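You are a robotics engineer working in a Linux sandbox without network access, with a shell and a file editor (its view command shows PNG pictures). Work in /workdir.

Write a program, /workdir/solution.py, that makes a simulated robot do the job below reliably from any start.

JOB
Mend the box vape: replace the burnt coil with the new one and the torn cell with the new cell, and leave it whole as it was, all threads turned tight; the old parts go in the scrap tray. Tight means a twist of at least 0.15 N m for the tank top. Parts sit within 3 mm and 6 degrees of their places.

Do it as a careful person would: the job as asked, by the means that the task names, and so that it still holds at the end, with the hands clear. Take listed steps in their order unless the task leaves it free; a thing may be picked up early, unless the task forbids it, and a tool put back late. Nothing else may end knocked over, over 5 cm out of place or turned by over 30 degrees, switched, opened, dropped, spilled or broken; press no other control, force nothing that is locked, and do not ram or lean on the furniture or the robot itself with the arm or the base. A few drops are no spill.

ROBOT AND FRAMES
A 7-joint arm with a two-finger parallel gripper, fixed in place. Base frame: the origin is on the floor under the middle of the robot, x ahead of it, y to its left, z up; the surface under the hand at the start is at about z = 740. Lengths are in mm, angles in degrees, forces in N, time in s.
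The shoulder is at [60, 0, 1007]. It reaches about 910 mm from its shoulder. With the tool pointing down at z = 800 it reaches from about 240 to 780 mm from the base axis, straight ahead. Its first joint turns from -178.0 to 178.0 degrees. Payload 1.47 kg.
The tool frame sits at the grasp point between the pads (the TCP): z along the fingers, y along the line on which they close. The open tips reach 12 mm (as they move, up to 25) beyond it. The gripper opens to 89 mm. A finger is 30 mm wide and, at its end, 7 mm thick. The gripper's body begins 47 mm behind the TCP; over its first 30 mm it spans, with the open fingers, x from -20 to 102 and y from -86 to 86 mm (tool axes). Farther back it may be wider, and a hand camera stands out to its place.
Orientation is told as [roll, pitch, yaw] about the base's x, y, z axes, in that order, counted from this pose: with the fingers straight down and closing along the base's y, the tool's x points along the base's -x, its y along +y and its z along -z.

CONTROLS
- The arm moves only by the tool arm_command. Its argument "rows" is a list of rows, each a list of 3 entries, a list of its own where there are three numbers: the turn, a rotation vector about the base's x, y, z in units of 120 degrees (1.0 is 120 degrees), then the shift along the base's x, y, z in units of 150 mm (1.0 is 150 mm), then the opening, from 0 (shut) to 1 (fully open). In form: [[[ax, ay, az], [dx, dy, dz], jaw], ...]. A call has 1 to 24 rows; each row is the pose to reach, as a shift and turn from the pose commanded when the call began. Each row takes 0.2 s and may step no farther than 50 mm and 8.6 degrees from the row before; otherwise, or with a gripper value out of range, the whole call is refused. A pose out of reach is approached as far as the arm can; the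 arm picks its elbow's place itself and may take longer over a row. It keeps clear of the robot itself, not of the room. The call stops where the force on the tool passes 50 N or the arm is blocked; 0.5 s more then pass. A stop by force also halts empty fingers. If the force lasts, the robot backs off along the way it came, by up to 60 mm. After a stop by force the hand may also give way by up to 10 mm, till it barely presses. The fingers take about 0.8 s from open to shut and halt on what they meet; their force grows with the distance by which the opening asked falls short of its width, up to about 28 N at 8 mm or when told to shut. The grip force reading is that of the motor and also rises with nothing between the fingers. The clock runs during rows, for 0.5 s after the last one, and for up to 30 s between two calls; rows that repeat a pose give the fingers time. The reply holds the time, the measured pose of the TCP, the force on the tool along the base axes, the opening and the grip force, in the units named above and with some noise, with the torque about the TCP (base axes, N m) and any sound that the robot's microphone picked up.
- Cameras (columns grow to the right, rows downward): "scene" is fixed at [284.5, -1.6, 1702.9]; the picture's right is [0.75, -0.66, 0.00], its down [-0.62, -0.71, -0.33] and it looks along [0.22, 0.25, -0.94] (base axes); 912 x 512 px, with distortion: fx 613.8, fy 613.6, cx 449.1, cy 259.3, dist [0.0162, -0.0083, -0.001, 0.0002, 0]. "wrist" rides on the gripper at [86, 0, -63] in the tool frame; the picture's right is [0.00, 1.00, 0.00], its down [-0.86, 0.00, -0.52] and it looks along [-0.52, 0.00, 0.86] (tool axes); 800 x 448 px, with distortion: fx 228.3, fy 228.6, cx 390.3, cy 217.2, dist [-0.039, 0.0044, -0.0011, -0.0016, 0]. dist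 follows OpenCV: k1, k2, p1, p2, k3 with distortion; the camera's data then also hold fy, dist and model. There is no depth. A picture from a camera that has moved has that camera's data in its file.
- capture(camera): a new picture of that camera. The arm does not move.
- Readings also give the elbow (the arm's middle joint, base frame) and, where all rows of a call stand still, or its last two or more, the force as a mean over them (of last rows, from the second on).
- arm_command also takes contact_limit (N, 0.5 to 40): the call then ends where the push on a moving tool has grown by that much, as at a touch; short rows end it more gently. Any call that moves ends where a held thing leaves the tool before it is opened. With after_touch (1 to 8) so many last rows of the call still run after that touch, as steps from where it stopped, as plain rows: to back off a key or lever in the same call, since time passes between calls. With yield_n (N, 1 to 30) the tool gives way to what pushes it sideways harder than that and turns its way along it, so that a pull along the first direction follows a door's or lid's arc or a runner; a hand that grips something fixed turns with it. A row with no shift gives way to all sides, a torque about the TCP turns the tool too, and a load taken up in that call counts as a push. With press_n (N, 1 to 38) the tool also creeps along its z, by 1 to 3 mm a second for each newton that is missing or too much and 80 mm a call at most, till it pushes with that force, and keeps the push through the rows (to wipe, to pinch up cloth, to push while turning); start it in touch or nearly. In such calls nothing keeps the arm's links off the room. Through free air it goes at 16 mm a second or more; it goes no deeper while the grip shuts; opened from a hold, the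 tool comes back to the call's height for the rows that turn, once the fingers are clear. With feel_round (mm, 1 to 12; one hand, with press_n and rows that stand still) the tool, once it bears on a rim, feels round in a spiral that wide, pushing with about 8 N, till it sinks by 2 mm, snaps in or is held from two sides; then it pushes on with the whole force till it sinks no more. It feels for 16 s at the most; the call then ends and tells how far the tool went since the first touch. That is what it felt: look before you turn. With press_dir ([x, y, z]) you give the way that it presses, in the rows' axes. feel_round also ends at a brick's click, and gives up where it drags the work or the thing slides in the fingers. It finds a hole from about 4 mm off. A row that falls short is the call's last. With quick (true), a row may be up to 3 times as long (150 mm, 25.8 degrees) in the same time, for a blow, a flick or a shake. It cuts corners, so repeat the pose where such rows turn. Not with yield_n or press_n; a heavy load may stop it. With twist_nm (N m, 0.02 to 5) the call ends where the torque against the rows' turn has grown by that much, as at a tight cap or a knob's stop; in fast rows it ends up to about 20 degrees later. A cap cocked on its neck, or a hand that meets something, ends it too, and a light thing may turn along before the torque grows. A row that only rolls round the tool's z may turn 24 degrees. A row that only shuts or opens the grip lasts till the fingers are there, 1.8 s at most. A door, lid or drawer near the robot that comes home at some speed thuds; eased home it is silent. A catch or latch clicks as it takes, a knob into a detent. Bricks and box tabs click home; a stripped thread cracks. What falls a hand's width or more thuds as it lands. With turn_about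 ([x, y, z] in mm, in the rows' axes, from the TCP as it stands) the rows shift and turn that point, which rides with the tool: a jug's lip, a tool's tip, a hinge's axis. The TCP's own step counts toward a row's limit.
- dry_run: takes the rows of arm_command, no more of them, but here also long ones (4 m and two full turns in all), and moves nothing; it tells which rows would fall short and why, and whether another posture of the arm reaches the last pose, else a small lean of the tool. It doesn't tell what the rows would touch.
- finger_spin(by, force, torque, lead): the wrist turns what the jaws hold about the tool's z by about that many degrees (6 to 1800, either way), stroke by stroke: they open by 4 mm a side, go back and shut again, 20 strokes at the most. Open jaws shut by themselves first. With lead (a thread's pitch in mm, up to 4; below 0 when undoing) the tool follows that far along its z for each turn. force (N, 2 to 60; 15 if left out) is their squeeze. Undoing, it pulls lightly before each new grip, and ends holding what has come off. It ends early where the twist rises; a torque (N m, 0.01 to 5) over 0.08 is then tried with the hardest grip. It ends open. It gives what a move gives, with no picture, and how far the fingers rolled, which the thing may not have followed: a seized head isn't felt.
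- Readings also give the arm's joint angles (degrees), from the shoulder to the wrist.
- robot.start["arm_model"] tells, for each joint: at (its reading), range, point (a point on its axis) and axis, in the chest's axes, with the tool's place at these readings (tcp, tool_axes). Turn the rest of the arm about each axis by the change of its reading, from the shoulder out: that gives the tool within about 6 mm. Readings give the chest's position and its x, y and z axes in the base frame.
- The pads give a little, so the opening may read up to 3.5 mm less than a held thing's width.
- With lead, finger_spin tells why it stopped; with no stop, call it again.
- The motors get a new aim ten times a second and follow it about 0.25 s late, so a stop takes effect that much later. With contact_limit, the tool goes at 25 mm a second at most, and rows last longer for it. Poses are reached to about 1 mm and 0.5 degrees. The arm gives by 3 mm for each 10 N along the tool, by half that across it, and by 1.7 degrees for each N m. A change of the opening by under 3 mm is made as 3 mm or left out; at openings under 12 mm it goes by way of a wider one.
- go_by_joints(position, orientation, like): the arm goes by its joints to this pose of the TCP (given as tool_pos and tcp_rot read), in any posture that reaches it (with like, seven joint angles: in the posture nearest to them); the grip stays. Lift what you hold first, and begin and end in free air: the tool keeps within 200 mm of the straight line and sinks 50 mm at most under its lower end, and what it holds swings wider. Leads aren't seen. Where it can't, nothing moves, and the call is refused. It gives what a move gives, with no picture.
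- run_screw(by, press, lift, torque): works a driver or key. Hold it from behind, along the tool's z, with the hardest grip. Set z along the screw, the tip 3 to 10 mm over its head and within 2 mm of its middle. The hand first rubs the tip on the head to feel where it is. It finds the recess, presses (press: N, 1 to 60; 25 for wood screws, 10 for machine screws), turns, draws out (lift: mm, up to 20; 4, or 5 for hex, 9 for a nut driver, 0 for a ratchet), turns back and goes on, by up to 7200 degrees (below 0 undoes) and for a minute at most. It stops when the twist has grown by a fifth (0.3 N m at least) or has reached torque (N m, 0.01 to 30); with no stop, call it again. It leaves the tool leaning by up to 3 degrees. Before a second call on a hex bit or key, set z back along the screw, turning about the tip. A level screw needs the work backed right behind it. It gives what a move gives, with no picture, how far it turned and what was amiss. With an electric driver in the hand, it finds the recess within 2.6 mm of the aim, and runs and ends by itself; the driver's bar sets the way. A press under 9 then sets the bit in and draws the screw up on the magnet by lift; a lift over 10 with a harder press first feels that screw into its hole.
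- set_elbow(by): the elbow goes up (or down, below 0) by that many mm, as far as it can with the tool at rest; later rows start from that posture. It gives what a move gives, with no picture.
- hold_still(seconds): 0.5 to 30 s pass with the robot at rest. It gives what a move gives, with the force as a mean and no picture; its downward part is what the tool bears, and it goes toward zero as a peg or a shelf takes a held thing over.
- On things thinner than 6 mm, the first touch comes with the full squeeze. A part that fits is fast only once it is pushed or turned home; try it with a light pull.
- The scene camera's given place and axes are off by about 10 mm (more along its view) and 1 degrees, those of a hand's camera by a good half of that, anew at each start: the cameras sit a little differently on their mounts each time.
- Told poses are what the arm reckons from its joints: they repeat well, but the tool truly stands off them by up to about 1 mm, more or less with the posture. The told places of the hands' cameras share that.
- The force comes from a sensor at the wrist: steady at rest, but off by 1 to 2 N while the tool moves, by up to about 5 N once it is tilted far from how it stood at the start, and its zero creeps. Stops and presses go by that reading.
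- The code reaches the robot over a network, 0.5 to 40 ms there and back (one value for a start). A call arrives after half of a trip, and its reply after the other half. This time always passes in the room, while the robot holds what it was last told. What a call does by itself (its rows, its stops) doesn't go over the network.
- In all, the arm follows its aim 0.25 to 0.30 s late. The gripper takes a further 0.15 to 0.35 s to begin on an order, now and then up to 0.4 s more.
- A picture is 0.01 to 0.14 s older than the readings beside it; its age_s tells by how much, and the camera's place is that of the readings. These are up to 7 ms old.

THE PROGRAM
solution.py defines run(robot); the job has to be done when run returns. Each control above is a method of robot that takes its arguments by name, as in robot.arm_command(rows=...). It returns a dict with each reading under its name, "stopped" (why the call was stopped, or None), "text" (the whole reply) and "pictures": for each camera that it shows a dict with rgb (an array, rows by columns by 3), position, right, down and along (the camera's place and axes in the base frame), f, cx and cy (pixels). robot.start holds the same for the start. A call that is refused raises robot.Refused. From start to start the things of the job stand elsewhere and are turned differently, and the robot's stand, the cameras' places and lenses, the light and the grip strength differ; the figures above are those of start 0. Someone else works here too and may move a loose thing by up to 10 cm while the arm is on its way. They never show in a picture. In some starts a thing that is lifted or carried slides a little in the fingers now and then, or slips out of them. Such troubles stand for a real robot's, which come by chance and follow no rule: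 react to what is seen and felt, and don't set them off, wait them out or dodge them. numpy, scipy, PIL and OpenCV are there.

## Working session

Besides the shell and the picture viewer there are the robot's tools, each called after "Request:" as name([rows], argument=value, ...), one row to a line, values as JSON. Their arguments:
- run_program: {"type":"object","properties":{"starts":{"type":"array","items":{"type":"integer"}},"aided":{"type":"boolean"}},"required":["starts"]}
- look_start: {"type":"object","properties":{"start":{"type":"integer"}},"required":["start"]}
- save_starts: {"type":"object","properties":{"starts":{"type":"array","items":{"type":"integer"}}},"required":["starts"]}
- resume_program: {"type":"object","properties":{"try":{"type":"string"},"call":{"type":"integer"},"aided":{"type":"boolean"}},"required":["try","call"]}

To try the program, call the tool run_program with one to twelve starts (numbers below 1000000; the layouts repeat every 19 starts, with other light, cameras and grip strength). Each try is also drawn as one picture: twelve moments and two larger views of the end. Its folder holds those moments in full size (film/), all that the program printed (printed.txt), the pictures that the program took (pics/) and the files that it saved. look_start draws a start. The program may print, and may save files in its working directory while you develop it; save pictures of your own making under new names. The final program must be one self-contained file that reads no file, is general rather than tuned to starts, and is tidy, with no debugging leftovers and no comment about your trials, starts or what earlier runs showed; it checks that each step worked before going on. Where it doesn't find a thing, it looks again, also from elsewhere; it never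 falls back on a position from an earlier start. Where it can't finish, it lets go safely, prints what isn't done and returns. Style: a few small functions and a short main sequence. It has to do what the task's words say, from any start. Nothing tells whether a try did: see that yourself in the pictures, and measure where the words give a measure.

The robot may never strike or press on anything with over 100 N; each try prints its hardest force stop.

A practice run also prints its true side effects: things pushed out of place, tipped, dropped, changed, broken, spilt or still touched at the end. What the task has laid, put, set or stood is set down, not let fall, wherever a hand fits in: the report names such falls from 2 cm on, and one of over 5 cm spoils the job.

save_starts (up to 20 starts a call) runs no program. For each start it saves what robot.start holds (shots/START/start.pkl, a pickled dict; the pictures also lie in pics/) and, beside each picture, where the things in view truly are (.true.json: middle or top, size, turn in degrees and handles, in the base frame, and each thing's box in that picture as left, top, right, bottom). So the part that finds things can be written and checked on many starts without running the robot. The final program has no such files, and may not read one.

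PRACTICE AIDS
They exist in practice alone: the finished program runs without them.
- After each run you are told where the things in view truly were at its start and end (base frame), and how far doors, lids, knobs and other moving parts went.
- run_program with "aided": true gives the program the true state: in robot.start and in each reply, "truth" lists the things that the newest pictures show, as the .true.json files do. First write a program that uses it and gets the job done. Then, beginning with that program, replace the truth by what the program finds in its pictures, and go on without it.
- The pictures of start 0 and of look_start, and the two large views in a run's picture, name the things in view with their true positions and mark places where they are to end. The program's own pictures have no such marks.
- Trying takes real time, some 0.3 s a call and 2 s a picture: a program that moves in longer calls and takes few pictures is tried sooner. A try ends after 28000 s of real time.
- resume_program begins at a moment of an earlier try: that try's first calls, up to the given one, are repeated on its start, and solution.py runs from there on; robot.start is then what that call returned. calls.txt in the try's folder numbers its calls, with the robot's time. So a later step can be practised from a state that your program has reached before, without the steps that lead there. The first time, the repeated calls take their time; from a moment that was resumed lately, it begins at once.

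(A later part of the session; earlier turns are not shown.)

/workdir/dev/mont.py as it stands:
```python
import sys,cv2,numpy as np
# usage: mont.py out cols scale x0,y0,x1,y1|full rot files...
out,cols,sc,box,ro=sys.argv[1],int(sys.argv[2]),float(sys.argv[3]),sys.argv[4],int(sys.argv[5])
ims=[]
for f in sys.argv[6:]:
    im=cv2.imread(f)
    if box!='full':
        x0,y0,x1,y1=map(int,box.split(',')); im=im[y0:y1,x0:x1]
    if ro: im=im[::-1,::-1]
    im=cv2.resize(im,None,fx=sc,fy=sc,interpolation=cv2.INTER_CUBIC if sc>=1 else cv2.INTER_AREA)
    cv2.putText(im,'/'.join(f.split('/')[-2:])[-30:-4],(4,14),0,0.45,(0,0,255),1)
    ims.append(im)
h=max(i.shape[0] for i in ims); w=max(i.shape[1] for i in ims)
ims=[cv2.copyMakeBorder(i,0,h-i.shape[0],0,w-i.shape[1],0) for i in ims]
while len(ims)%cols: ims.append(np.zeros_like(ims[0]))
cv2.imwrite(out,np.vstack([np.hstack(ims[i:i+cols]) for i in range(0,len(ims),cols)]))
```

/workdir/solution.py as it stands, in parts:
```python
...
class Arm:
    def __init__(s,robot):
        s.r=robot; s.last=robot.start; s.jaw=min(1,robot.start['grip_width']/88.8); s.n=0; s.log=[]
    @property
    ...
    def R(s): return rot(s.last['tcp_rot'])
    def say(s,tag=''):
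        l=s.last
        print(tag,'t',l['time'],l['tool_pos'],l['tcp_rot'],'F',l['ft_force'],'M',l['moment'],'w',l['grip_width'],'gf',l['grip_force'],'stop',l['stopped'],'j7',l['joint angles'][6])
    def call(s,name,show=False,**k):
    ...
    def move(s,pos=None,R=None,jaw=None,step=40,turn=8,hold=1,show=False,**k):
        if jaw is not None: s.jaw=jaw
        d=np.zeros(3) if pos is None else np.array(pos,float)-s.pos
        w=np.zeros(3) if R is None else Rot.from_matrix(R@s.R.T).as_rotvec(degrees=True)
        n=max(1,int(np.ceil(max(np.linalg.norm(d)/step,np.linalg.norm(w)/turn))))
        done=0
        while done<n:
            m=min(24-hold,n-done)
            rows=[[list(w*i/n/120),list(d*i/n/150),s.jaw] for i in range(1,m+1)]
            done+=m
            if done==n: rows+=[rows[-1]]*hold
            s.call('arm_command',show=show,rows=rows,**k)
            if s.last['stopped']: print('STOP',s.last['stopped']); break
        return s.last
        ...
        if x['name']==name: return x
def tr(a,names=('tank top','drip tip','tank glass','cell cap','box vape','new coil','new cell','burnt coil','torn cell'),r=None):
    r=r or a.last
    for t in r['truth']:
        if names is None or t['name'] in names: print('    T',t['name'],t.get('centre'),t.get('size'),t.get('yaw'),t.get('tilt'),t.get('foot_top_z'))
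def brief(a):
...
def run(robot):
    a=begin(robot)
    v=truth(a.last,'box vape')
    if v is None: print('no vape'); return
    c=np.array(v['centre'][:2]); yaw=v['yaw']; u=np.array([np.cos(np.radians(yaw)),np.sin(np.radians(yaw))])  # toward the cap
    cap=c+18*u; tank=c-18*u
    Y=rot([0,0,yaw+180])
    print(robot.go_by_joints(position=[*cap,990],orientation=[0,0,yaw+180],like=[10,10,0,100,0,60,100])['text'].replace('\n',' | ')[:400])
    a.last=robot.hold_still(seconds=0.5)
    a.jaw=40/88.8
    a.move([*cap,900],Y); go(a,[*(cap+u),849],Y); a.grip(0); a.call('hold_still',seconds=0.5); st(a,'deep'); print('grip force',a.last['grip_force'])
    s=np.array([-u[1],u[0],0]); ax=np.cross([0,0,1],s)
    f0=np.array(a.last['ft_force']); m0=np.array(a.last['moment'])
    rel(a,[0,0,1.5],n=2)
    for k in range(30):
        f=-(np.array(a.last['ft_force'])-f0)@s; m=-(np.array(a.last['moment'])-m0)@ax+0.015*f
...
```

```bash
cd /workdir; cat > dev/starts.py <<'EOF'
import pickle,json,numpy as np
for s in range(38):
    d=pickle.load(open(f'shots/{s}/start.pkl','rb'))
    T={}
    for c in ('scene','wrist'):
        for t in json.load(open(f'shots/{s}/pics/000_{c}.true.json'))['things']:
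            T.setdefault(t['name'],t)
    g=lambda n:([int(x) for x in T[n].get('centre',T[n].get('top'))[:2]]+[int(T[n]['yaw'])] if n in T else None)
    print(s,[int(x) for x in d['tool_pos']],[int(x) for x in d['tcp_rot']],[int(x) for x in d['joint angles']],*( ['tank',g('tank top'),'coil',g('new coil'),'cell',g('new cell'),'hold',g('spares holder'),'tray',g('scrap'),'leaf',g('vape leaflet')] if s<19 else []))
d=pickle.load(open(f'shots/0/start.pkl','rb')); print(d['arm_model'])
EOF
python dev/starts.py; python dev/mont.py /tmp/m.png 4 0.5 full 0 shots/{1,3,6,7,8,9,10,11,13,14,16,17,21,26,28,35}/pics/000_scene.png
```

```text
0 [370, 238, 1101] [0, 0, 0] [47, -16, -8, 111, -2, 84, -140] tank [570, 193, -90] coil [487, 297, 45] cell [602, 354, 128] hold [540, 345, -90] tray [560, -15, -90] leaf None
1 [382, -261, 1073] [0, 0, 0] [-36, -12, -2, 112, 0, 79, 141] tank [670, 93, -90] coil [610, 147, 69] cell [724, 302, -52] hold None tray [660, -115, -90] leaf None
2 [402, -229, 1054] [0, 0, 0] [-40, -13, 6, 116, 1, 76, 144] tank [570, 193, -90] coil [617, 287, -41] cell [701, 387, 18] hold None tray [560, -15, -90] leaf None
3 [380, -63, 1125] [0, 0, 0] [-94, -54, 43, 113, 36, 108, 127] tank [620, -157, -90] coil [516, -172, -50] cell [701, 76, 161] hold [590, -5, -90] tray [610, -365, -90] leaf None
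4 [391, 11, 1072] [0, 0, 0] [82, -57, -47, 122, -38, 101, -136] tank [620, 143, -90] coil [519, 346, 59] cell [507, 274, -113] hold None tray [610, -65, -90] leaf None
5 [400, 301, 1135] [0, 0, 0] [41, -3, 0, 92, 0, 90, -138] tank [620, 193, -90] coil [467, 354, -69] cell [701, 294, 166] hold [590, 345, -90] tray [610, -15, -90] leaf None
6 [374, 274, 1117] [0, 0, 0] [40, -11, 0, 104, 0, 87, -139] tank [570, 93, -90] coil [455, 169, -2] cell [523, -12, 88] hold [540, 245, -90] tray [560, -115, -90] leaf None
7 [468, 256, 1141] [0, 0, 0] [23, 2, 8, 84, 0, 92, -147] tank [570, 93, -90] coil [394, 144, 48] cell [507, -82, -104] hold [540, 245, -90] tray [488, 99, -87] leaf None
8 [72, 510, 1070] [0, 0, 0] [88, 6, 0, 92, 0, 81, -91] tank [479, 469, -45] coil [384, 596, -77] cell [482, 371, 48] hold [350, 555, -45] tray [619, 315, -45] leaf None
9 [355, 399, 1121] [0, 0, 0] [53, 4, 0, 86, 0, 89, -126] tank [620, 293, -90] coil [433, 336, -100] cell [643, 353, 132] hold [471, 325, -100] tray [610, 85, -90] leaf None
10 [404, -124, 1098] [0, 0, 0] [-95, -42, 49, 114, 31, 95, 129] tank [670, 193, -90] coil [657, 270, -120] cell [562, 289, -103] hold None tray [660, -15, -90] leaf None
11 [396, 11, 1073] [0, 0, 0] [80, -54, -47, 122, -37, 98, -138] tank [620, 343, -90] coil [496, 170, -166] cell [565, 388, 0] hold None tray [610, 135, -90] leaf None
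12 [413, 337, 1081] [0, 0, 0] [42, 2, 1, 95, 0, 82, -136] tank [570, 93, -90] coil [647, 353, -109] cell [426, 110, -131] hold [540, 245, -90] tray [560, -115, -90] leaf None
13 [415, -215, 1126] [0, 0, 0] [-43, -11, 10, 102, 2, 88, 147] tank [570, 143, -90] coil [508, 71, 68] cell [497, 449, 110] hold None tray [560, -65, -90] leaf None
14 [389, -20, 1099] [0, 0, 0] [-91, -61, 45, 117, 41, 108, 130] tank [570, 243, -90] coil [624, 295, 30] cell [489, 555, -50] hold None tray [560, 35, -90] leaf None
15 [405, 309, 1103] [0, 0, 0] [41, -2, 0, 97, 0, 85, -137] tank [620, 193, -90] coil [514, 380, -148] cell [597, 434, -14] hold [590, 345, -90] tray [610, -15, -90] leaf None
16 [406, 346, 1078] [0, 0, 0] [43, 2, 1, 96, 0, 81, -134] tank [570, 293, -90] coil [620, 344, 152] cell [417, 335, -55] hold [480, 381, -72] tray [560, 85, -90] leaf None
17 [99, 430, 1077] [0, 0, 0] [84, -9, 0, 108, 0, 80, -95] tank [479, 469, -45] coil [325, 446, 32] cell [284, 513, 48] hold [350, 555, -45] tray [619, 315, -45] leaf None
18 [404, 270, 1077] [0, 0, 0] [38, -8, 0, 107, 0, 80, -141] tank [570, 93, -90] coil [397, 248, 50] cell [501, 22, 92] hold [540, 245, -90] tray [560, -115, -90] leaf None
19 [474, -115, 1046] [0, 0, 0] [-48, -11, 30, 114, 5, 75, 159]
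20 [390, -27, 1100] [0, 0, 0] [69, -49, -44, 118, -32, 99, -148]
21 [390, 25, 1063] [0, 0, 0] [73, -49, -45, 125, -32, 93, -141]
22 [388, -52, 1133] [0, 0, 0] [67, -48, -43, 112, -31, 104, -153]
23 [221, 350, 1097] [0, 0, 0] [65, -17, 0, 113, 0, 84, -114]
24 [407, 76, 1060] [0, 0, 0] [84, -45, -49, 122, -32, 90, -135]
25 [360, -88, 1098] [0, 0, 0] [-104, -64, 43, 119, 41, 111, 114]
26 [441, -137, 1098] [0, 0, 0] [-44, -15, 21, 109, 5, 84, 155]
27 [41, 420, 1047] [0, 0, 0] [91, -11, 1, 115, 0, 75, -87]
28 [406, 345, 1039] [0, 0, 0] [43, 2, 1, 102, 0, 75, -135]
29 [422, -11, 1067] [0, 0, 0] [75, -47, -51, 120, -35, 93, -147]
30 [263, 405, 1063] [0, 0, 0] [62, -5, 1, 106, 0, 78, -116]
31 [249, 302, 1072] [0, 0, 0] [57, -23, 0, 122, 0, 81, -122]
32 [382, 273, 1130] [0, 0, 0] [40, -9, 0, 100, 0, 89, -139]
33 [457, 73, 1097] [0, 0, 0] [87, -33, -56, 108, -27, 91, -144]
34 [454, -148, 1120] [0, 0, 0] [-45, -11, 21, 102, 4, 87, 155]
35 [427, -5, 1147] [0, 0, 0] [-87, -46, 49, 103, 35, 106, 143]
36 [92, 477, 1100] [0, 0, 0] [85, 0, 0, 94, 0, 85, -94]
37 [365, 375, 1060] [0, 0, 0] [48, 0, 2, 100, 0, 78, -129]
{'at': [47.87, -16.69, -8.67, 111.76, -2.47, 84.71, -140.15], 'range': [[-175.0, 175.0], [-116.0, 118.0], [-175.0, 175.0], [-3.0, 181.0], [-175.0, 175.0], [-95.0, 178.0], [-175.0, 175.0]], 'point': [[60.0, 0.0, 0.0], [60.0, 0.0, 0.0], [3.5, -62.4, 280.7], [42.8, -30.9, 295.6], [312.4, 189.3, 341.4], [312.4, 189.3, 341.4], [370.9, 238.1, 244.5]], 'axis': [[0.0, 0.0, 1.0], [-0.7417, 0.6708, 0.0], [-0.1927, -0.213, 0.9579], [-0.6363, 0.7702, 0.0433], [0.7652, 0.6373, -0.0913], [-0.6399, 0.7684, 0.0004], [0.0004, 0.0008, -1.0]], 'slides': [False, False, False, False, False, False, False], 'tcp': [370.9, 238.2, 94.7], 'tool_axes': [[-1.0, 0.001, -0.0004], [0.001, 1.0, 0.0008], [0.0004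, 0.0008, -1.0]]}
```

View /tmp/m.png

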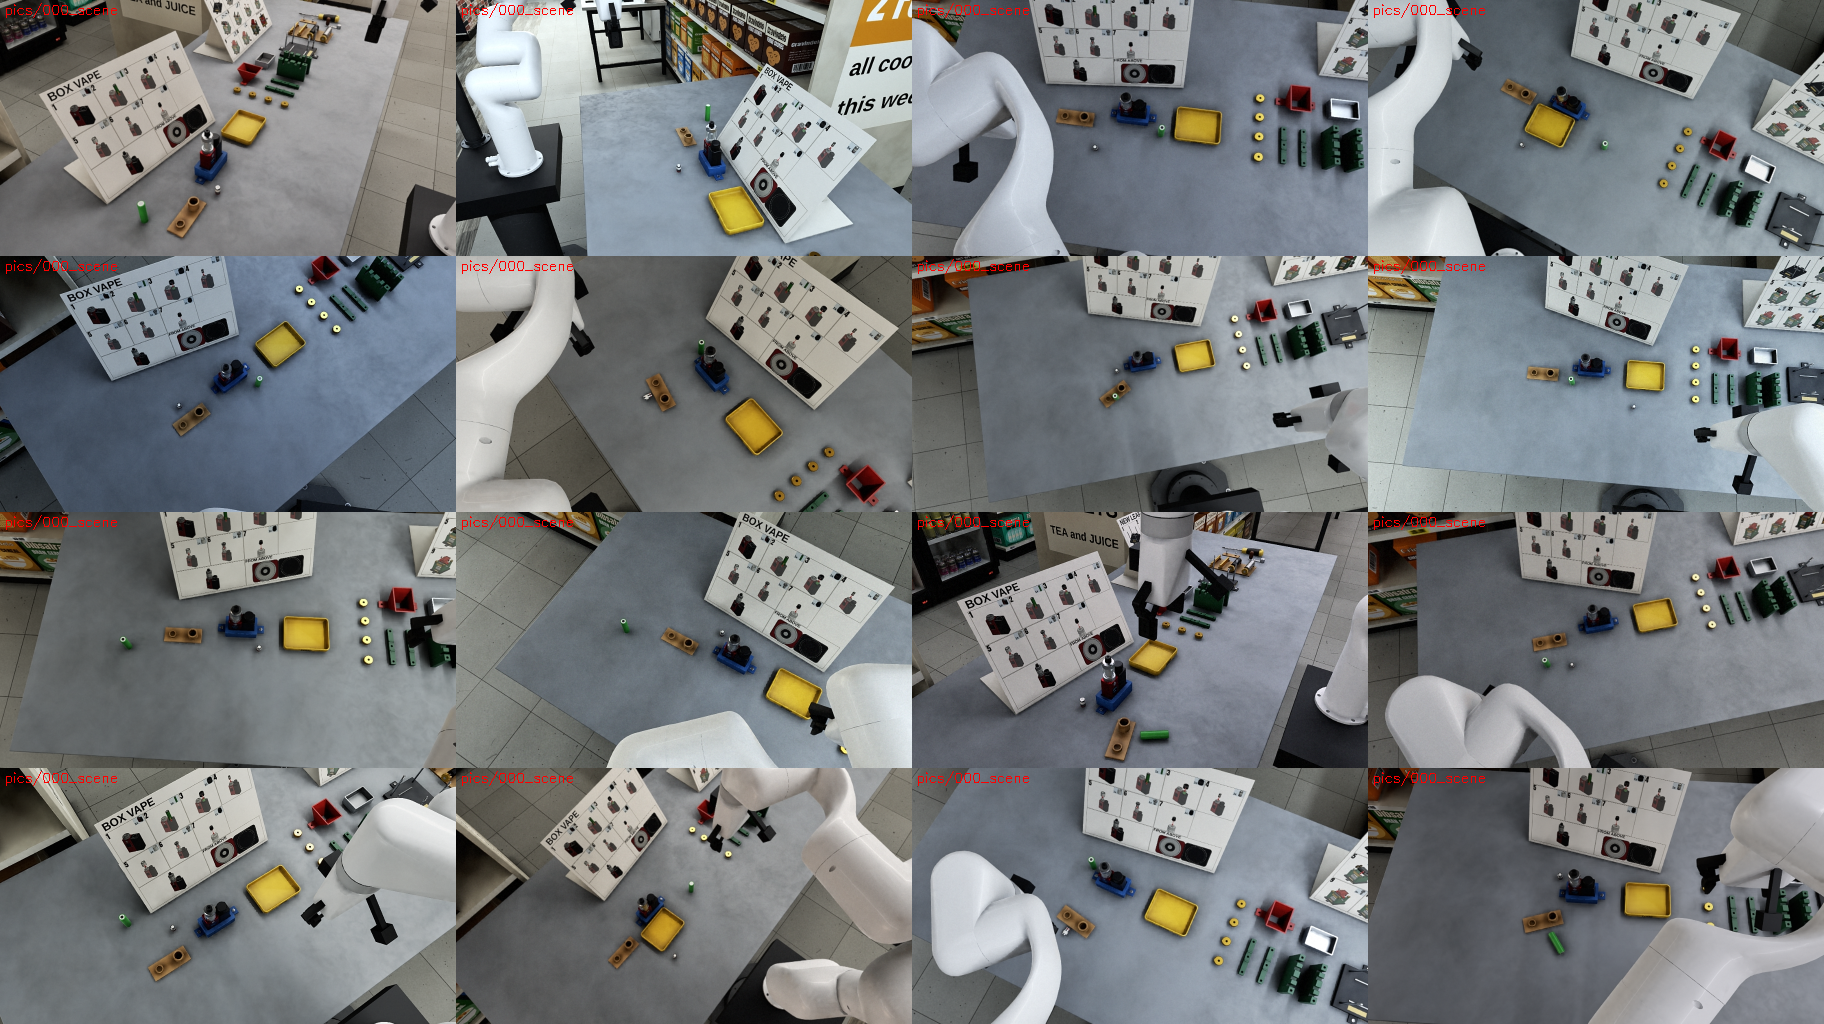

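```bash
mkdir -p /workdir/dev && cd /workdir/dev && cat > spy.py <<'EOF'


# ---------------------------------------------------------------- development wrapper
import pickle as _pickle
_WATCH=('tank top','drip tip','tank glass','cell cap','burnt coil','torn cell','new coil','new cell','spares holder','scrap tray','box vape')
class Spy:
    def __init__(s,robot):
        s._r=robot; s.start=robot.start; s.Refused=robot.Refused; s.n=0; s.calls=0; s.T={}; s.last=robot.start; s.tag='x'; s.inhand=None
        s.note(robot.start,'start')
    def note(s,r,name):
        if 'tool_pos' in r: s.last=r
        tr=r.get('truth') or []
        l=s.last
        if 'tool_pos' not in l: return
        p=np.array(l['tool_pos']); R=Rot.from_euler('xyz',l['tcp_rot'],degrees=True).as_matrix()@np.diag([-1.,1,-1])
        for line in (r.get('text') or '').split('\n'):
            if line.startswith('heard'): print(f'   #{s.calls} t={l["time"]}',line)
        if r.get('stopped') and 'as much as was asked' not in r['stopped']: print(f'   #{s.calls} t={l["time"]} STOP',r['stopped'][:110],l['tool_pos'],l['ft_force'])
        for t in tr:
            n=t['name']; c=np.array(t.get('centre',t.get('top')),float)
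            old=s.T.get(n); s.T[n]=t
            if n not in _WATCH or old is None: continue
            loc=R.T@(c-p)
            held=l['grip_force']>10 and l['grip_width']>3 and abs(loc[1])<6 and np.hypot(loc[0],loc[2]-25)<45 and n not in('box vape','drip tip')
            if held:
                if s.inhand is None or s.inhand[0]!=n or np.abs(loc-s.inhand[1]).max()>1.6:
                    print(f'   #{s.calls} t={l["time"]} in hand' if s.inhand is None or s.inhand[0]!=n else f'   #{s.calls} t={l["time"]} SLID',n,loc.round(1),'tilt',t.get('tilt'),'w',l['grip_width'],'tcp',p)
                    s.inhand=(n,loc)
            else:
                was=s.inhand is not None and s.inhand[0]==n
                if was: s.inhand=None
                if n!='drip tip' and (was or np.abs(c-np.array(old.get('centre',old.get('top')))).max()>4):
                    print(f'   #{s.calls} t={l["time"]}','free' if was else 'MOVED',n,old.get('centre'),'->',c,'tilt',t.get('tilt'),'w',l['grip_width'],'tcp',p)
    def __getattr__(s,name):
        f=getattr(s._r,name)
        def g(**k):
            r=f(**k); s.calls+=1
            s.note(r,name)
            if name=='capture':
                pic=dict(r['pictures'][k['camera']]); pic['png']=cv2.imencode('.png',pic.pop('rgb'))[1]
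                _pickle.dump(dict(pic=pic,pos=s.last['tool_pos'],rot=s.last['tcp_rot'],w=s.last['grip_width'],truth=dict(s.T),seen=[t['name'] for t in r.get('truth') or []],call=s.calls),open(f'v{s.n:03d}_{s.tag}.pkl','wb')); s.n+=1
            return r
        return g
_run=run
def run(robot):
    if 'tool_pos' not in robot.start: robot.start=robot.hold_still(seconds=0.5)
    _run(Spy(robot))
EOF
cat > sk1.py <<'EOF'
from collections import namedtuple
import cv2
import numpy as np
from scipy.spatial.transform import Rotation as Rot

TABLE = 740.0
UP = np.array([0.0, 0.0, 1.0])
Part = namedtuple("Part", "name height dia hold seat rim")
TOP = Part("tank top", 54, 30, 53, 835.5, 0)
GLASS = Part("tank glass", 30, 30, 34, 830, 3)
CAP = Part("cell cap", 21, 28, 29, 821, 14)
OLD_COIL = Part("burnt coil", 24, 13, 35.5, 825, 8)
NEW_COIL = OLD_COIL._replace(name="new coil")
OLD_CELL = Part("torn cell", 65, 18, 76.5, 771, 49)
NEW_CELL = OLD_CELL._replace(name="new cell")
class Trouble(Exception): pass
def heading(a): return np.array([np.cos(np.radians(a)), np.sin(np.radians(a))])
def bearing(v): return np.degrees(np.arctan2(v[1], v[0]))
def wrap(a): return (a + 180) % 360 - 180
def pose(yaw, tilt=0.0):
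    """tilt > 0 raises the camera"""
    return Rot.from_euler("yz", [tilt, yaw], degrees=True).as_matrix() @ np.diag([-1.0, 1, -1])

class Arm:
    def __init__(self, robot):
        self.robot, self.state = robot, robot.start
        self.opening = 88.8
    def do(self, name, **args):
        self.state = getattr(self.robot, name)(**args)
        return self.state["stopped"]
    pos = property(lambda self: np.array(self.state["tool_pos"], float))
    rot = property(lambda self: Rot.from_euler("xyz", self.state["tcp_rot"], degrees=True).as_matrix() @ np.diag([-1.0, 1, -1]))
    yaw = property(lambda self: bearing(self.rot[:, 1]) - 90)
    force = property(lambda self: np.array(self.state["ft_force"], float))
    moment = property(lambda self: np.array(self.state["moment"], float))
    width = property(lambda self: self.state["grip_width"])
    wrist = property(lambda self: self.state["joint angles"][6])
    def heard(self, s): return any(l.startswith("heard") and s in l for l in self.state["text"].split("\n"))
    def shift(self, by=(0, 0, 0), turn=(0, 0, 0), mm=40, deg=8, rest=0, **args):
        by, turn = np.array(by, float), np.array(turn, float)
        n = max(1, int(np.ceil(max(np.linalg.norm(by) / mm, np.linalg.norm(turn) / deg))))
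        for first in range(0, n, 22):
            steps = list(range(1, min(22, n - first) + 1))
            steps += steps[-1:] * (rest if first + 22 >= n else 0)
            if self.do("arm_command", rows=[[list(turn * i / n / 120), list(by * i / n / 150), self.opening / 88.8] for i in steps], **args):
                break
        return self.state["stopped"]
    def move(self, pos, rot=None, **args):
        rot = pose(self.yaw) if rot is None else rot
        return self.shift(np.array(pos) - self.pos, Rot.from_matrix(rot @ self.rot.T).as_rotvec(degrees=True), **args)
    def settle(self, pos, rot=None):
        for _ in range(3):
            self.move(pos, rot, rest=1)
            if np.abs(self.pos - pos).max() < 0.35: break
    def grip(self, mm):
        self.opening = mm
        self.shift(rest=1)
    def travel(self, xy, z, yaw):
        if self.pos[2] < z - 1: self.move([*self.pos[:2], z], self.rot)
        wrist = self.wrist + wrap(bearing(xy) - bearing(self.pos))
        turn = wrist - wrap(wrist - (yaw - self.yaw))
        if abs(turn) > 25:
            self.shift(turn=UP * np.clip(turn, self.wrist - 170, self.wrist + 170), deg=23)
        self.move([*xy, self.pos[2] if self.pos[2] < z else z], pose(yaw))
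    def touch(self, z, mm=1.5, limit=2.5):
        return self.shift([0, 0, z - self.pos[2]], mm=mm, contact_limit=limit)

def hand_boxes(opening):
    w = opening / 2
    return np.array([[-15, 15, w + 7, 13, 25], [-15, 15, w + 15, -15, 13], [-20, 20, w + 45, -47, -15],
                     [-20, 102, 65, -77, -47], [-45, 105, 65, -300, -77]], float)
def clearance(points, pos, rot, opening):
    p = (points - pos) @ rot
    b = hand_boxes(opening)[:, None, :]
    d = np.stack([np.maximum(b[..., 0] - p[:, 0], p[:, 0] - b[..., 1]), np.abs(p[:, 1]) - b[..., 2], np.maximum(b[..., 3] - p[:, 2], p[:, 2] - b[..., 4])], -1)
    return (np.linalg.norm(np.maximum(d, 0), axis=-1) + np.minimum(d.max(-1), 0)).min()

class Eye:
    def __init__(s, arm): s.arm = arm; s.spy = arm.robot
    def look(s, tag, cam='wrist'): s.spy.tag = tag; return s.spy.capture(camera=cam)
    def obstacles(s, but=None):
        P = []
        for n, t in s.spy.T.items():
            if n == but or n in ('scrap',) or 'centre' not in t: continue
            if but == 'tank top' and n == 'drip tip': continue
            c = np.array(t['centre']); sz = np.array(t['size']); a = heading(t['yaw']); b = heading(t['yaw'] + 90)
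            if t.get('tilt', 0) > 45: sz = np.array([max(sz), max(sz), min(sz)])
            boxes = [(sz, c[2] + sz[2] / 2)]
            if n == 'box vape': boxes += [(np.array([92, 50]), 773), (np.array([140, 24]), 750)]
            if n == 'spares holder':
                boxes = [(sz, 745)]
                for k, r, top in ((22, 14, 767), (-28, 11, 753)):
                    P += [[*(c[:2] + k * a + r * heading(q)), top] for q in range(0, 360, 20)]
            for sz, top in boxes:
                for i in np.linspace(-.5, .5, int(sz[0] / 5) + 2):
                    for j in np.linspace(-.5, .5, int(sz[1] / 5) + 2):
                        z = 740 + 265 * (j + .5) if 'leaflet' in n else top
                        P.append([*(c[:2] + i * sz[0] * a + j * sz[1] * b), z])
        P = np.array(P)
        return np.concatenate([P, P * [1, 1, .5] + [0, 0, 370]])
    def where(s, name):
        t = s.spy.T[name]; return np.array(t['centre'][:2], float), t

def best_yaw(eye, part, xy, z):
    P = eye.obstacles(part.name); P = P[np.linalg.norm(P[:, :2] - xy, axis=1) < 200]
    az = bearing(xy)
    opts = [(min(clearance(P, [*xy, z], pose(az + d), part.dia + 14), 15) if len(P) else 15) - abs(wrap(az + d - eye.arm.yaw)) / 100 for d in range(30, 331, 10)]
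    k = int(np.argmax(opts)); print('yaw', wrap(az + 30 + 10 * k).round(), 'clear', round(opts[k], 1))
    return az + 30 + 10 * k
def carry_z(part): return max(930, 895 + part.hold)
def held(arm, part): return abs(arm.width - part.dia) < 2.5

def pick(arm, eye, part):
    print('pick', part.name)
    arm.opening = part.dia + 14
    for attempt in range(4):
        xy, t = eye.where(part.name)
        if t['tilt'] > 30: raise Trouble('lying ' + part.name)
        foot = t['foot_top_z'][0]
        yaw = best_yaw(eye, part, xy, foot + part.hold)
        arm.travel(xy, 930, yaw); eye.look('far_' + part.name.replace(' ', '_'))
        if np.linalg.norm(eye.where(part.name)[0] - xy) > 3: continue
        arm.settle([*xy, foot + part.height + 35], pose(yaw)); eye.look('hover_' + part.name.replace(' ', '_'))
        if np.linalg.norm(eye.where(part.name)[0] - xy) > 3: continue
        arm.settle([*xy, foot + part.hold], pose(yaw)); eye.look('around_' + part.name.replace(' ', '_'))
        arm.grip(0)
        if held(arm, part): return
        arm.grip(part.dia + 14)
    raise Trouble('no grip')
def put(arm, eye, part, xy, floor, yaw=None):
    print('put', part.name, xy)
    yaw = best_yaw(eye, part, xy, floor + part.hold) if yaw is None else yaw
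    arm.travel(xy, carry_z(part), yaw); eye.look('carry_' + part.name.replace(' ', '_'))
    arm.move([*xy, floor + part.hold + 10], pose(yaw))
    if not held(arm, part): raise Trouble('lost ' + part.name)
    arm.touch(floor + part.hold - 6); print('  touch', arm.pos[2] - floor - part.hold)
    arm.grip(part.dia + 14)
    arm.move([*xy, floor + part.height + 35], pose(yaw)); eye.look('left_' + part.name.replace(' ', '_'))
def free_spot(eye, centre):
    P = eye.obstacles()[:, :2]
    G = np.array([[x, y] for x in range(-250, 251, 10) for y in range(-250, 251, 10)]) + centre
    from scipy.spatial import cKDTree
    d = cKDTree(P).query(G)[0]; r = np.linalg.norm(G, axis=1)
    return G[np.argmin(np.linalg.norm(G - centre, axis=1) + 1000 * (d < 55) + 1000 * (r < 400) + 0.3 * r)]
def take(arm, eye, part, xy, yaw, z=None):
    print('take', part.name)
    arm.opening = part.dia + 14
    arm.travel(xy, 930, yaw); arm.settle([*xy, max(part.seat + part.height + 35,0)], pose(yaw)); eye.look('on_' + part.name.replace(' ', '_'))
    arm.settle([*xy, z or part.seat + part.hold], pose(yaw)); arm.grip(0)
    if not held(arm, part): raise Trouble('no grip')
def seat(arm, eye, part, xy, yaw):
    print('seat', part.name)
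    arm.travel(xy, carry_z(part), yaw); eye.look('carry_' + part.name.replace(' ', '_'))
    home = part.seat + part.hold
    entry = {TOP.name: 862, GLASS.name: 851}.get(part.name, part.seat + part.rim + 6) + part.hold
    for k, (r, a) in enumerate([(0, 0)] + [(1.5, 60 * i) for i in range(6)] + [(3, 30 * i) for i in range(12)]):
        arm.settle([*(xy + r * heading(a)), entry], pose(yaw))
        if not held(arm, part): raise Trouble('lost ' + part.name)
        if k == 0: eye.look('entry_' + part.name.replace(' ', '_'))
        arm.touch(home - 6, mm=2.5); print('  probe', r, a, round(arm.pos[2] - home, 1))
        if arm.pos[2] < home + 1.5 or (part.rim != 3 and arm.pos[2] < home + 6): return
        arm.shift([0, 0, 3])
    raise Trouble('not seated')
def regrip(arm, xy, wrist):
    z = arm.pos[2]
    arm.grip(42); arm.shift(turn=UP * (arm.wrist - wrist), deg=23); arm.settle([*xy, z]); arm.grip(0)
def unscrew(arm, eye, xy):
    take(arm, eye, TOP, xy, bearing(xy) + 30, 886)
    turned = 0
    while turned < 1800:
        stroke = min(arm.wrist + 155, max(1110 - turned, 90))
        if stroke < 60: regrip(arm, xy, 150); continue
        arm.shift(UP * stroke * 0.75 / 360, UP * stroke, deg=23); turned += stroke
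        print('  undo', turned, arm.pos, arm.force, arm.moment, arm.wrist)
        if turned >= 1100:
            z = arm.pos[2]; arm.shift(UP * 4, mm=2, rest=1); print('  lift', arm.force)
            if arm.force[2] > -1.5: return
            arm.move([*xy, z])
    raise Trouble('top stays')
def screw(arm, eye, xy):
    seat(arm, eye, TOP, xy, bearing(xy) - 30)
    turned = 0
    arm.shift(-UP * 1.5)
    while turned < 1600:
        room = 155 - arm.wrist
        if room < 60: regrip(arm, xy, -150); arm.shift(-UP); continue
        if turned < 1020:
            stroke = min(room, 1020.5 - turned); arm.shift(-UP * stroke * 0.75 / 360, -UP * stroke, deg=23, twist_nm=0.2)
        else:
            stroke = min(room - 30, 100); arm.shift(-UP * stroke * 0.75 / 360, -UP * stroke, deg=4, twist_nm=0.12)
        turned += stroke; print('  turn', turned, arm.pos, arm.force, arm.moment, arm.wrist)
        if arm.state['stopped']: break
    for k in range(15):
        arm.shift(turn=-UP * 2); print('  tight', arm.moment[2])
        if arm.moment[2] > 0.28: break
    arm.grip(44)
def pop(arm, eye, xy, yaw):
    take(arm, eye, CAP, xy, yaw, 849)
    side = np.array([*heading(yaw - 90), 0]); axis = np.cross(UP, side)
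    f0, m0 = arm.force, arm.moment
    arm.shift(UP * 1.5)
    for k in range(30):
        f = (f0 - arm.force) @ side; m = (m0 - arm.moment) @ axis + 0.015 * f
        if f > 7 and m > 0.1: break
        arm.shift(side * np.clip((8 - f) * 0.15, -1, 1), axis * np.clip((0.3 - m) * 1.5, -0.7, 0.7), turn_about=[0, 0, -90])
    for k in range(15):
        f = arm.force; arm.shift(-arm.rot[:, 2])
        if arm.heard('pop'): break
    else: raise Trouble('no pop')
    print('  pop', k, f)
    arm.move([*xy, 859], pose(yaw), mm=2, deg=1); arm.move([*xy, 880], pose(yaw), mm=6)
def press(arm, eye, xy, yaw):
    arm.grip(42); arm.move([*xy, 878], pose(yaw)); eye.look('cap_loose'); arm.grip(0); arm.settle([*xy, 871], pose(yaw)); arm.touch(862)
    for k in range(25):
        arm.shift(-UP * 1.5)
        if arm.heard('snap') or arm.force[2] > 36: break
    print('  press', arm.force, arm.pos)
    arm.shift(UP * 1.5 * (k + 5), mm=3); arm.move([*xy, 930], pose(yaw))

def job(arm, eye):
    eye.look('scene', 'scene')
    top = eye.where('tank top')[0]; vyaw = arm.robot.T['tank top']['yaw']; u = heading(vyaw); centre = top + 18 * u; cap = top + 36 * u
    az = bearing(centre)
    arm.do('go_by_joints', position=[*(centre * 0.9), 1050], orientation=[0, 0, wrap(az + 50)], like=[az, 10, 0, 100, 0, 70, 130])
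    print(arm.state['joint angles'])
    for d in (50, 137, 223, 310):
        arm.travel(centre, 930, az + d); arm.shift(rest=1); eye.look('survey')
    yaw = vyaw + 180
    unscrew(arm, eye, top); put(arm, eye, TOP, free_spot(eye, centre), TABLE)
    take(arm, eye, GLASS, top, yaw); arm.shift(UP * 25, mm=8); put(arm, eye, GLASS, free_spot(eye, centre), TABLE)
    tray = lambda k: eye.where('scrap tray')[0] + k * 22 * heading(arm.robot.T['scrap tray']['yaw'])
    take(arm, eye, OLD_COIL, top, yaw); arm.shift(UP * 12, mm=4); put(arm, eye, OLD_COIL, tray(1), TABLE + 4)
    pick(arm, eye, NEW_COIL); seat(arm, eye, NEW_COIL, top, yaw); arm.grip(27); arm.shift(UP * 25); eye.look('seated_coil')
    pick(arm, eye, GLASS); seat(arm, eye, GLASS, top, yaw); arm.grip(44); arm.shift(UP * 35); eye.look('seated_glass')
    pick(arm, eye, TOP); screw(arm, eye, top)
    pop(arm, eye, cap, yaw); put(arm, eye, CAP, free_spot(eye, centre), TABLE)
    take(arm, eye, OLD_CELL, cap, yaw); arm.shift(UP * 55, mm=10); put(arm, eye, OLD_CELL, tray(-1), TABLE + 4)
    pick(arm, eye, NEW_CELL); seat(arm, eye, NEW_CELL, cap, yaw); arm.grip(32); arm.shift(UP * 25); eye.look('seated_cell')
    cell = eye.where('new cell')[0]
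    pick(arm, eye, CAP); seat(arm, eye, CAP, cell, yaw); press(arm, eye, cap, yaw)
    arm.grip(88.8); eye.look('end')
def run(robot):
    arm = Arm(robot); eye = Eye(arm)
    try: job(arm, eye)
    except Trouble as e:
        print('TROUBLE', e); arm.shift(rest=5); eye.look('trouble'); eye.look('trouble_scene', 'scene')
EOF
cat sk1.py spy.py > ../solution.py
```

```text
(no output)
```

Request:
run_program(starts=[19,20,27], aided=true)

```text
start 19: the program ran to its end; ended at 386 s after 328 calls; force stops 0; side effects: none; picture: runs/025_start19/film.png
truly, at the start (base frame, mm): new coil middle [487.0, 297.0, 752.0], turned 45.0 degrees; tank glass middle [570.0, 193.0, 845.0], turned -90.0 degrees; new cell middle [602.0, 354.0, 772.0], turned 128.0 degrees; tank top middle [570.0, 193.0, 853.0], turned -90.0 degrees; drip tip middle [570.0, 193.0, 878.0], turned -90.0 degrees; cell cap middle [570.0, 157.0, 831.0], turned -90.0 degrees; scrap top [560.0, -15.0, 744.0], turned -90.0 degrees; thumb nut middle [490.0, -190.0, 747.0], turned -90.0 degrees; thumb nut middle [550.0, -190.0, 747.0], turned -90.0 degrees; scrap tray middle [560.0, -15.0, 750.0], turned -90.0 degrees; thumb nut middle [610.0, -190.0, 747.0], turned -90.0 degrees; bearing bar middle [535.0, -260.0, 747.0], turned -90.0 degrees; thumb nut middle [670.0, -190.0, 747.0], turned -90.0 degrees; bearing bar middle [535.0, -315.0, 747.0], turned -90.0 degrees; side frame middle [535.0, -375.0, 775.0], turned -90.0 degrees; mill hopper middle [670.0, -295.0, 761.0], turned -90.0 degrees
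truly, at the end (base frame, mm): tank glass middle [570.0, 192.0, 845.0], turned -84.0 degrees; tank top middle [570.0, 192.0, 853.0], turned -2.0 degrees; drip tip middle [570.0, 192.0, 878.0], turned -2.0 degrees; cell cap middle [570.0, 156.0, 831.0], turned -91.0 degrees; torn cell middle [559.0, 6.0, 776.0], turned -88.0 degrees; scrap top [560.0, -15.0, 744.0], turned -90.0 degrees; box vape middle [570.0, 174.0, 790.0], turned -90.0 degrees; scrap tray middle [560.0, -15.0, 750.0], turned -90.0 degrees; vape leaflet middle [805.0, 235.0, 873.0], turned -92.0 degrees; spares holder middle [540.0, 345.0, 753.0], turned -90.0 degrees; thumb nut middle [550.0, -190.0, 747.0], turned -90.0 degrees; thumb nut middle [610.0, -190.0, 747.0], turned -90.0 degrees; thumb nut middle [670.0, -190.0, 747.0], turned -90.0 degrees
 [570.6 159.  863.6]
  probe 1.5 120 13.6
   #304 t=360.6 in hand new coil [-34.4  -0.1  29.9] tilt 0 w 27.5 tcp [570.  158.7 867. ]
   #304 t=360.6 in hand tank glass [-34.4  -0.1  21.9] tilt 0 w 27.5 tcp [570.  158.7 867. ]
   #304 t=360.6 in hand new cell [ 1.5 -1.1 64. ] tilt 0 w 27.5 tcp [570.  158.7 867. ]
   #304 t=360.6 in hand tank top [-34.3  -0.1  13.9] tilt 0 w 27.5 tcp [570.  158.7 867. ]
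   #304 t=360.6 in hand cell cap [ 0.6 -0.  19. ] tilt 0 w 27.5 tcp [570.  158.7 867. ]
   #305 t=361.6 in hand new coil [-36.1  -0.7  31.9] tilt 0 w 27.5 tcp [569.4 157.  869. ]
   #305 t=361.6 in hand tank glass [-36.1  -0.7  23.9] tilt 0 w 27.5 tcp [569.4 157.  869. ]
   #305 t=361.6 in hand new cell [-0.2 -1.7 66. ] tilt 0 w 27.5 tcp [569.4 157.  869. ]
   #305 t=361.6 in hand tank top [-36.1  -0.7  15.9] tilt 0 w 27.5 tcp [569.4 157.  869. ]
   #305 t=361.6 in hand cell cap [ 0.9 -0.6 19. ] tilt 0 w 27.5 tcp [569.4 157.  869. ]
   #306 t=362.6 in hand new coil [-36.1  -0.8  33.5] tilt 0 w 27.5 tcp [569.3 157.  870.6]
   #306 t=362.6 in hand tank glass [-36.1  -0.8  25.5] tilt 0 w 27.5 tcp [569.3 157.  870.6]
   #306 t=362.6 in hand new cell [-0.2 -1.8 67.6] tilt 0 w 27.5 tcp [569.3 157.  870.6]
   #306 t=362.6 in hand tank top [-36.1  -0.8  17.5] tilt 0 w 27.5 tcp [569.3 157.  870.6]
   #306 t=362.6 in hand cell cap [ 0.9  0.3 18.6] tilt 0 w 27.5 tcp [569.3 157.  870.6]
   #307 t=363.6 in hand new coil [-36.2  -0.4  33.1] tilt 0 w 27.5 tcp [569.6 156.5 869.8]
   #307 t=363.6 in hand tank glass [-36.3  -0.4  25.1] tilt 0 w 27.5 tcp [569.6 156.5 869.8]
   #307 t=363.6 in hand new cell [ 0.1 -1.3 66.8] tilt 0 w 27.5 tcp [569.6 156.5 869.8]
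   #307 t=363.6 in hand tank top [-36.4  -0.4  17.1] tilt 0 w 27.5 tcp [569.6 156.5 869.8]
   #307 t=363.6 in hand cell cap [ 0.7 -0.4 18.8] tilt 1 w 27.5 tcp [569.6 156.5 869.8]
   #308 t=366.2 in hand new coil [-35.5  -0.   13.9] tilt 0 w 27.5 tcp [570.  156.4 850.6]
   #308 t=366.2 in hand tank glass [-35.5  -0.1   5.9] tilt 0 w 27.5 tcp [570.  156.4 850.6]
   #308 t=366.2 in hand new cell [-0.2 -0.9 47.6] tilt 0 w 27.5 tcp [570.  156.4 850.6]
   #308 t=366.2 in hand tank top [-35.6  -0.1  -2.1] tilt 0 w 27.5 tcp [570.  156.4 850.6]
   #308 t=366.2 in hand cell cap [ 0.6  0.  18.6] tilt 1 w 27.5 tcp [570.  156.4 850.6]
  probe 1.5 180 0.6
   #309 t=367.8 free cell cap [570.0, 156.0, 832.0] -> [570. 156. 832.] tilt 0 w 41.6 tcp [570.  156.4 850.6]
   #324 t=381.1 heard: snap
  press [-4.  -2.6 19.7] [571.3 157.7 865.4]

start 20: the program ran to its end; ended at 368 s after 327 calls; force stops 0; side effects: none; picture: runs/025_start20/film.png
truly, at the start (base frame, mm): new coil middle [610.0, 147.0, 752.0], turned 69.0 degrees; tank glass middle [670.0, 93.0, 845.0], turned -90.0 degrees; new cell middle [724.0, 302.0, 772.0], turned -52.0 degrees; tank top middle [670.0, 93.0, 853.0], turned -90.0 degrees; drip tip middle [670.0, 93.0, 878.0], turned -90.0 degrees; cell cap middle [670.0, 57.0, 831.0], turned -90.0 degrees; scrap top [660.0, -115.0, 744.0], turned -90.0 degrees; box vape middle [670.0, 75.0, 790.0], turned -90.0 degrees
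truly, at the end (base frame, mm): tank glass middle [670.0, 93.0, 845.0], turned -88.0 degrees; new cell middle [724.0, 302.0, 772.0], turned -51.0 degrees; tank top middle [669.0, 93.0, 853.0], turned -10.0 degrees; drip tip middle [669.0, 93.0, 878.0], turned -10.0 degrees; cell cap middle [590.0, 74.0, 750.0], turned -144.0 degrees; burnt coil middle [660.0, -136.0, 756.0], turned -92.0 degrees; torn cell middle [660.0, -94.0, 776.0], turned -89.0 degrees; scrap top [660.0, -115.0, 744.0], turned -90.0 degrees; spares holder middle [640.0, 245.0, 753.0], turned -90.0 degrees; box vape middle [669.0, 75.0, 790.0], turned -90.0 degrees; vape leaflet middle [889.0, 84.0, 873.0], turned -100.0 degrees; scrap tray middle [660.0, -115.0, 750.0], turned -90.0 degrees
 #241 t=287.3 in hand new coil [-35.7   2.5  17.2] tilt 4 w 27.5 tcp [678.9  57.3 854.9]
   #241 t=287.3 in hand tank glass [-35.7   2.1   9.2] tilt 4 w 27.5 tcp [678.9  57.3 854.9]
   #241 t=287.3 in hand tank top [-35.7   1.8   1.1] tilt 4 w 27.5 tcp [678.9  57.3 854.9]
   #241 t=287.3 in hand cell cap [ 0.3  0.5 18. ] tilt 4 w 27.5 tcp [678.9  57.3 854.9]
  pop 4 [-8.6  0.3 -3.1]
   #242 t=289.0 in hand new coil [-35.9   1.5  22.4] tilt 0 w 27.5 tcp [671.5  57.1 859.5]
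   #242 t=289.0 in hand tank glass [-35.9   1.5  14.4] tilt 0 w 27.5 tcp [671.5  57.1 859.5]
   #242 t=289.0 in hand tank top [-35.9   1.5   6.4] tilt 0 w 27.5 tcp [671.5  57.1 859.5]
   #242 t=289.0 in hand cell cap [ 0.1 -0.4 18.5] tilt 1 w 27.5 tcp [671.5  57.1 859.5]
   #243 t=290.5 in hand new coil [-36.   -0.2  42.9] tilt 0 w 27.5 tcp [669.7  57.1 880. ]
   #243 t=290.5 in hand tank glass [-36.   -0.2  34.9] tilt 0 w 27.5 tcp [669.7  57.1 880. ]
   #243 t=290.5 in hand tank top [-35.9  -0.3  26.9] tilt 0 w 27.5 tcp [669.7  57.1 880. ]
   #243 t=290.5 in hand cell cap [ 0.1 -0.2 18. ] tilt 1 w 27.5 tcp [669.7  57.1 880. ]
put cell cap [590.  75.]
yaw 37.0 clear 7.9
  touch -0.39999999999997726
   #250 t=299.4 free cell cap [590.0, 75.0, 751.0] -> [590.  74. 750.] tilt 0 w 41.6 tcp [590.3  74.6 768.6]
take torn cell
   #263 t=311.5 in hand new coil [-35.3   0.5  11.3] tilt 0 w 18.0 tcp [670.4  57.7 848.4]
   #263 t=311.5 in hand tank glass [-35.3   0.5   3.3] tilt 0 w 18.0 tcp [670.4  57.7 848.4]
   #263 t=311.5 in hand torn cell [ 0.6  0.2 44.4] tilt 1 w 18.0 tcp [670.4  57.7 848.4]
   #264 t=313.3 in hand tank top [-36.    0.9  49.5] tilt 0 w 18.0 tcp [669.9  57.2 902.6]
   #264 t=313.3 in hand torn cell [ 1.  -0.3 44.6] tilt 1 w 18.0 tcp [669.9  57.2 902.6]
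put torn cell [660. -93.]
yaw 92.0 clear 15.0
  touch 0.8999999999999773
   #270 t=321.4 free torn cell [660.0, -94.0, 777.0] -> [660. -94. 776.] tilt 0 w 31.7 tcp [660.3 -93.2 821.4]
pick new cell
yaw 93.0 clear 15.0
   #284 t=333.4 MOVED new cell [724.0, 302.0, 772.0] -> [718. 301. 773.] tilt 11 w 0.0 tcp [719.3 295.8 831.1]
   #285 t=334.7 MOVED new cell [718.0, 301.0, 773.0] -> [726. 302. 773.] tilt 4 w 31.9 tcp [719.5 295.8 829.4]
yaw 93.0 clear 15.0
yaw 93.0 clear 15.0
   #310 t=353.7 MOVED new cell [724.0, 302.0, 772.0] -> [717. 301. 773.] tilt 13 w 0.0 tcp [716.9 297.7 831.2]
   #311 t=355.2 MOVED new cell [717.0, 301.0, 773.0] -> [725. 302. 773.] tilt 2 w 31.9 tcp [717.1 298.  829.7]
yaw 93.0 clear 15.0
TROUBLE no grip

start 27: the program ran to its end; ended at 374 s after 317 calls; force stops 0; side effects: none; picture: runs/025_start27/film.png
truly, at the start (base frame, mm): new coil middle [384.0, 596.0, 752.0], turned -77.0 degrees; tank glass middle [479.0, 469.0, 845.0], turned -45.0 degrees; new cell middle [482.0, 371.0, 772.0], turned 48.0 degrees; tank top middle [479.0, 469.0, 853.0], turned -45.0 degrees; drip tip middle [479.0, 469.0, 878.0], turned -45.0 degrees; cell cap middle [504.0, 443.0, 831.0], turned -45.0 degrees; scrap top [619.0, 315.0, 744.0], turned -45.0 degrees
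truly, at the end (base frame, mm): tank glass middle [479.0, 469.0, 845.0], turned -45.0 degrees; tank top middle [479.0, 469.0, 853.0], turned 30.0 degrees; drip tip middle [479.0, 469.0, 878.0], turned 30.0 degrees; cell cap middle [505.0, 443.0, 831.0], turned -105.0 degrees; burnt coil middle [636.0, 299.0, 756.0], turned -44.0 degrees; torn cell middle [602.0, 329.0, 776.0], turned -34.0 degrees; box vape middle [492.0, 456.0, 790.0], turned -45.0 degrees; scrap tray middle [619.0, 315.0, 750.0], turned -45.0 degrees; spares holder middle [350.0, 555.0, 753.0], turned -45.0 degrees; vape leaflet middle [621.0, 677.0, 873.0], turned -61.0 degrees; thumb nut middle [735.0, 184.0, 747.0], turned -45.0 degrees; thumb nut middle [778.0, 226.0, 747.0], turned -45.0 degrees; thumb nut middle [693.0, 142.0, 747.0], turned -45.0 degrees; thumb nut middle [820.0, 269.0, 747.0], turned -45.0 degrees
 w 27.6 tcp [421.3 407.9 769.7]
seat cell cap
   #292 t=348.6 in hand new coil [-35.1   1.2  33.1] tilt 0 w 27.6 tcp [504.6 444.2 870.2]
   #292 t=348.6 in hand tank glass [-35.7   0.5  25.1] tilt 0 w 27.6 tcp [504.6 444.2 870.2]
   #292 t=348.6 in hand new cell [ 0.2 -0.  67.2] tilt 0 w 27.6 tcp [504.6 444.2 870.2]
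   #292 t=348.6 in hand tank top [-35.    1.2  17.1] tilt 0 w 27.6 tcp [504.6 444.2 870.2]
   #292 t=348.6 in hand cell cap [ 1.8 -0.1 19.2] tilt 0 w 27.6 tcp [504.6 444.2 870.2]
   #293 t=349.6 in hand new coil [-36.2   1.3  33.1] tilt 0 w 27.6 tcp [505.3 443.2 870.2]
   #293 t=349.6 in hand tank glass [-36.9   0.6  25.1] tilt 0 w 27.6 tcp [505.3 443.2 870.2]
   #293 t=349.6 in hand new cell [-1.  -0.2 67.2] tilt 0 w 27.6 tcp [505.3 443.2 870.2]
   #293 t=349.6 in hand tank top [-36.2   1.3  17.1] tilt 0 w 27.6 tcp [505.3 443.2 870.2]
   #293 t=349.6 in hand cell cap [ 1.3  0.4 19.2] tilt 0 w 27.6 tcp [505.3 443.2 870.2]
   #294 t=350.6 in hand new coil [-35.    1.1  33. ] tilt 0 w 27.6 tcp [504.5 444.2 870.1]
   #294 t=350.6 in hand tank glass [-35.7   0.4  25. ] tilt 0 w 27.6 tcp [504.5 444.2 870.1]
   #294 t=350.6 in hand new cell [ 0.3 -0.1 67.1] tilt 0 w 27.6 tcp [504.5 444.2 870.1]
   #294 t=350.6 in hand tank top [-34.9   1.1  17. ] tilt 0 w 27.6 tcp [504.5 444.2 870.1]
   #294 t=350.6 in hand cell cap [ 1.1  0.5 19.1] tilt 0 w 27.6 tcp [504.5 444.2 870.1]
   #295 t=350.6 in hand new coil [-35.    1.1  33. ] tilt 0 w 27.6 tcp [504.5 444.2 870.1]
   #295 t=350.6 in hand tank glass [-35.7   0.4  25. ] tilt 0 w 27.6 tcp [504.5 444.2 870.1]
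   #295 t=350.6 in hand new cell [ 0.3 -0.1 67.1] tilt 0 w 27.6 tcp [504.5 444.2 870.1]
   #295 t=350.6 in hand tank top [-34.9   1.1  17. ] tilt 0 w 27.6 tcp [504.5 444.2 870.1]
   #295 t=350.6 in hand cell cap [ 1.1  0.5 19.1] tilt 0 w 27.6 tcp [504.5 444.2 870.1]
   #296 t=353.2 in hand new coil [-35.2   0.4  13.9] tilt 0 w 27.6 tcp [504.3 444.5 851. ]
   #296 t=353.2 in hand tank glass [-35.2   0.4   5.9] tilt 0 w 27.6 tcp [504.3 444.5 851. ]
   #296 t=353.2 in hand new cell [ 0.8 -0.1 47. ] tilt 0 w 27.6 tcp [504.3 444.5 851. ]
   #296 t=353.2 in hand tank top [-35.2   0.4  -2.1] tilt 0 w 27.6 tcp [504.3 444.5 851. ]
   #296 t=353.2 in hand cell cap [ 0.8 -0.1 19. ] tilt 0 w 27.6 tcp [504.3 444.5 851. ]
  probe 0 0 1.0
   #297 t=354.6 free cell cap [505.0, 444.0, 832.0] -> [505. 443. 832.] tilt 0 w 41.6 tcp [504.3 444.5 850.9]
   #313 t=368.6 heard: snap
  press [-3.2 -2.5 16.2] [505.4 445.2 865.6]
```

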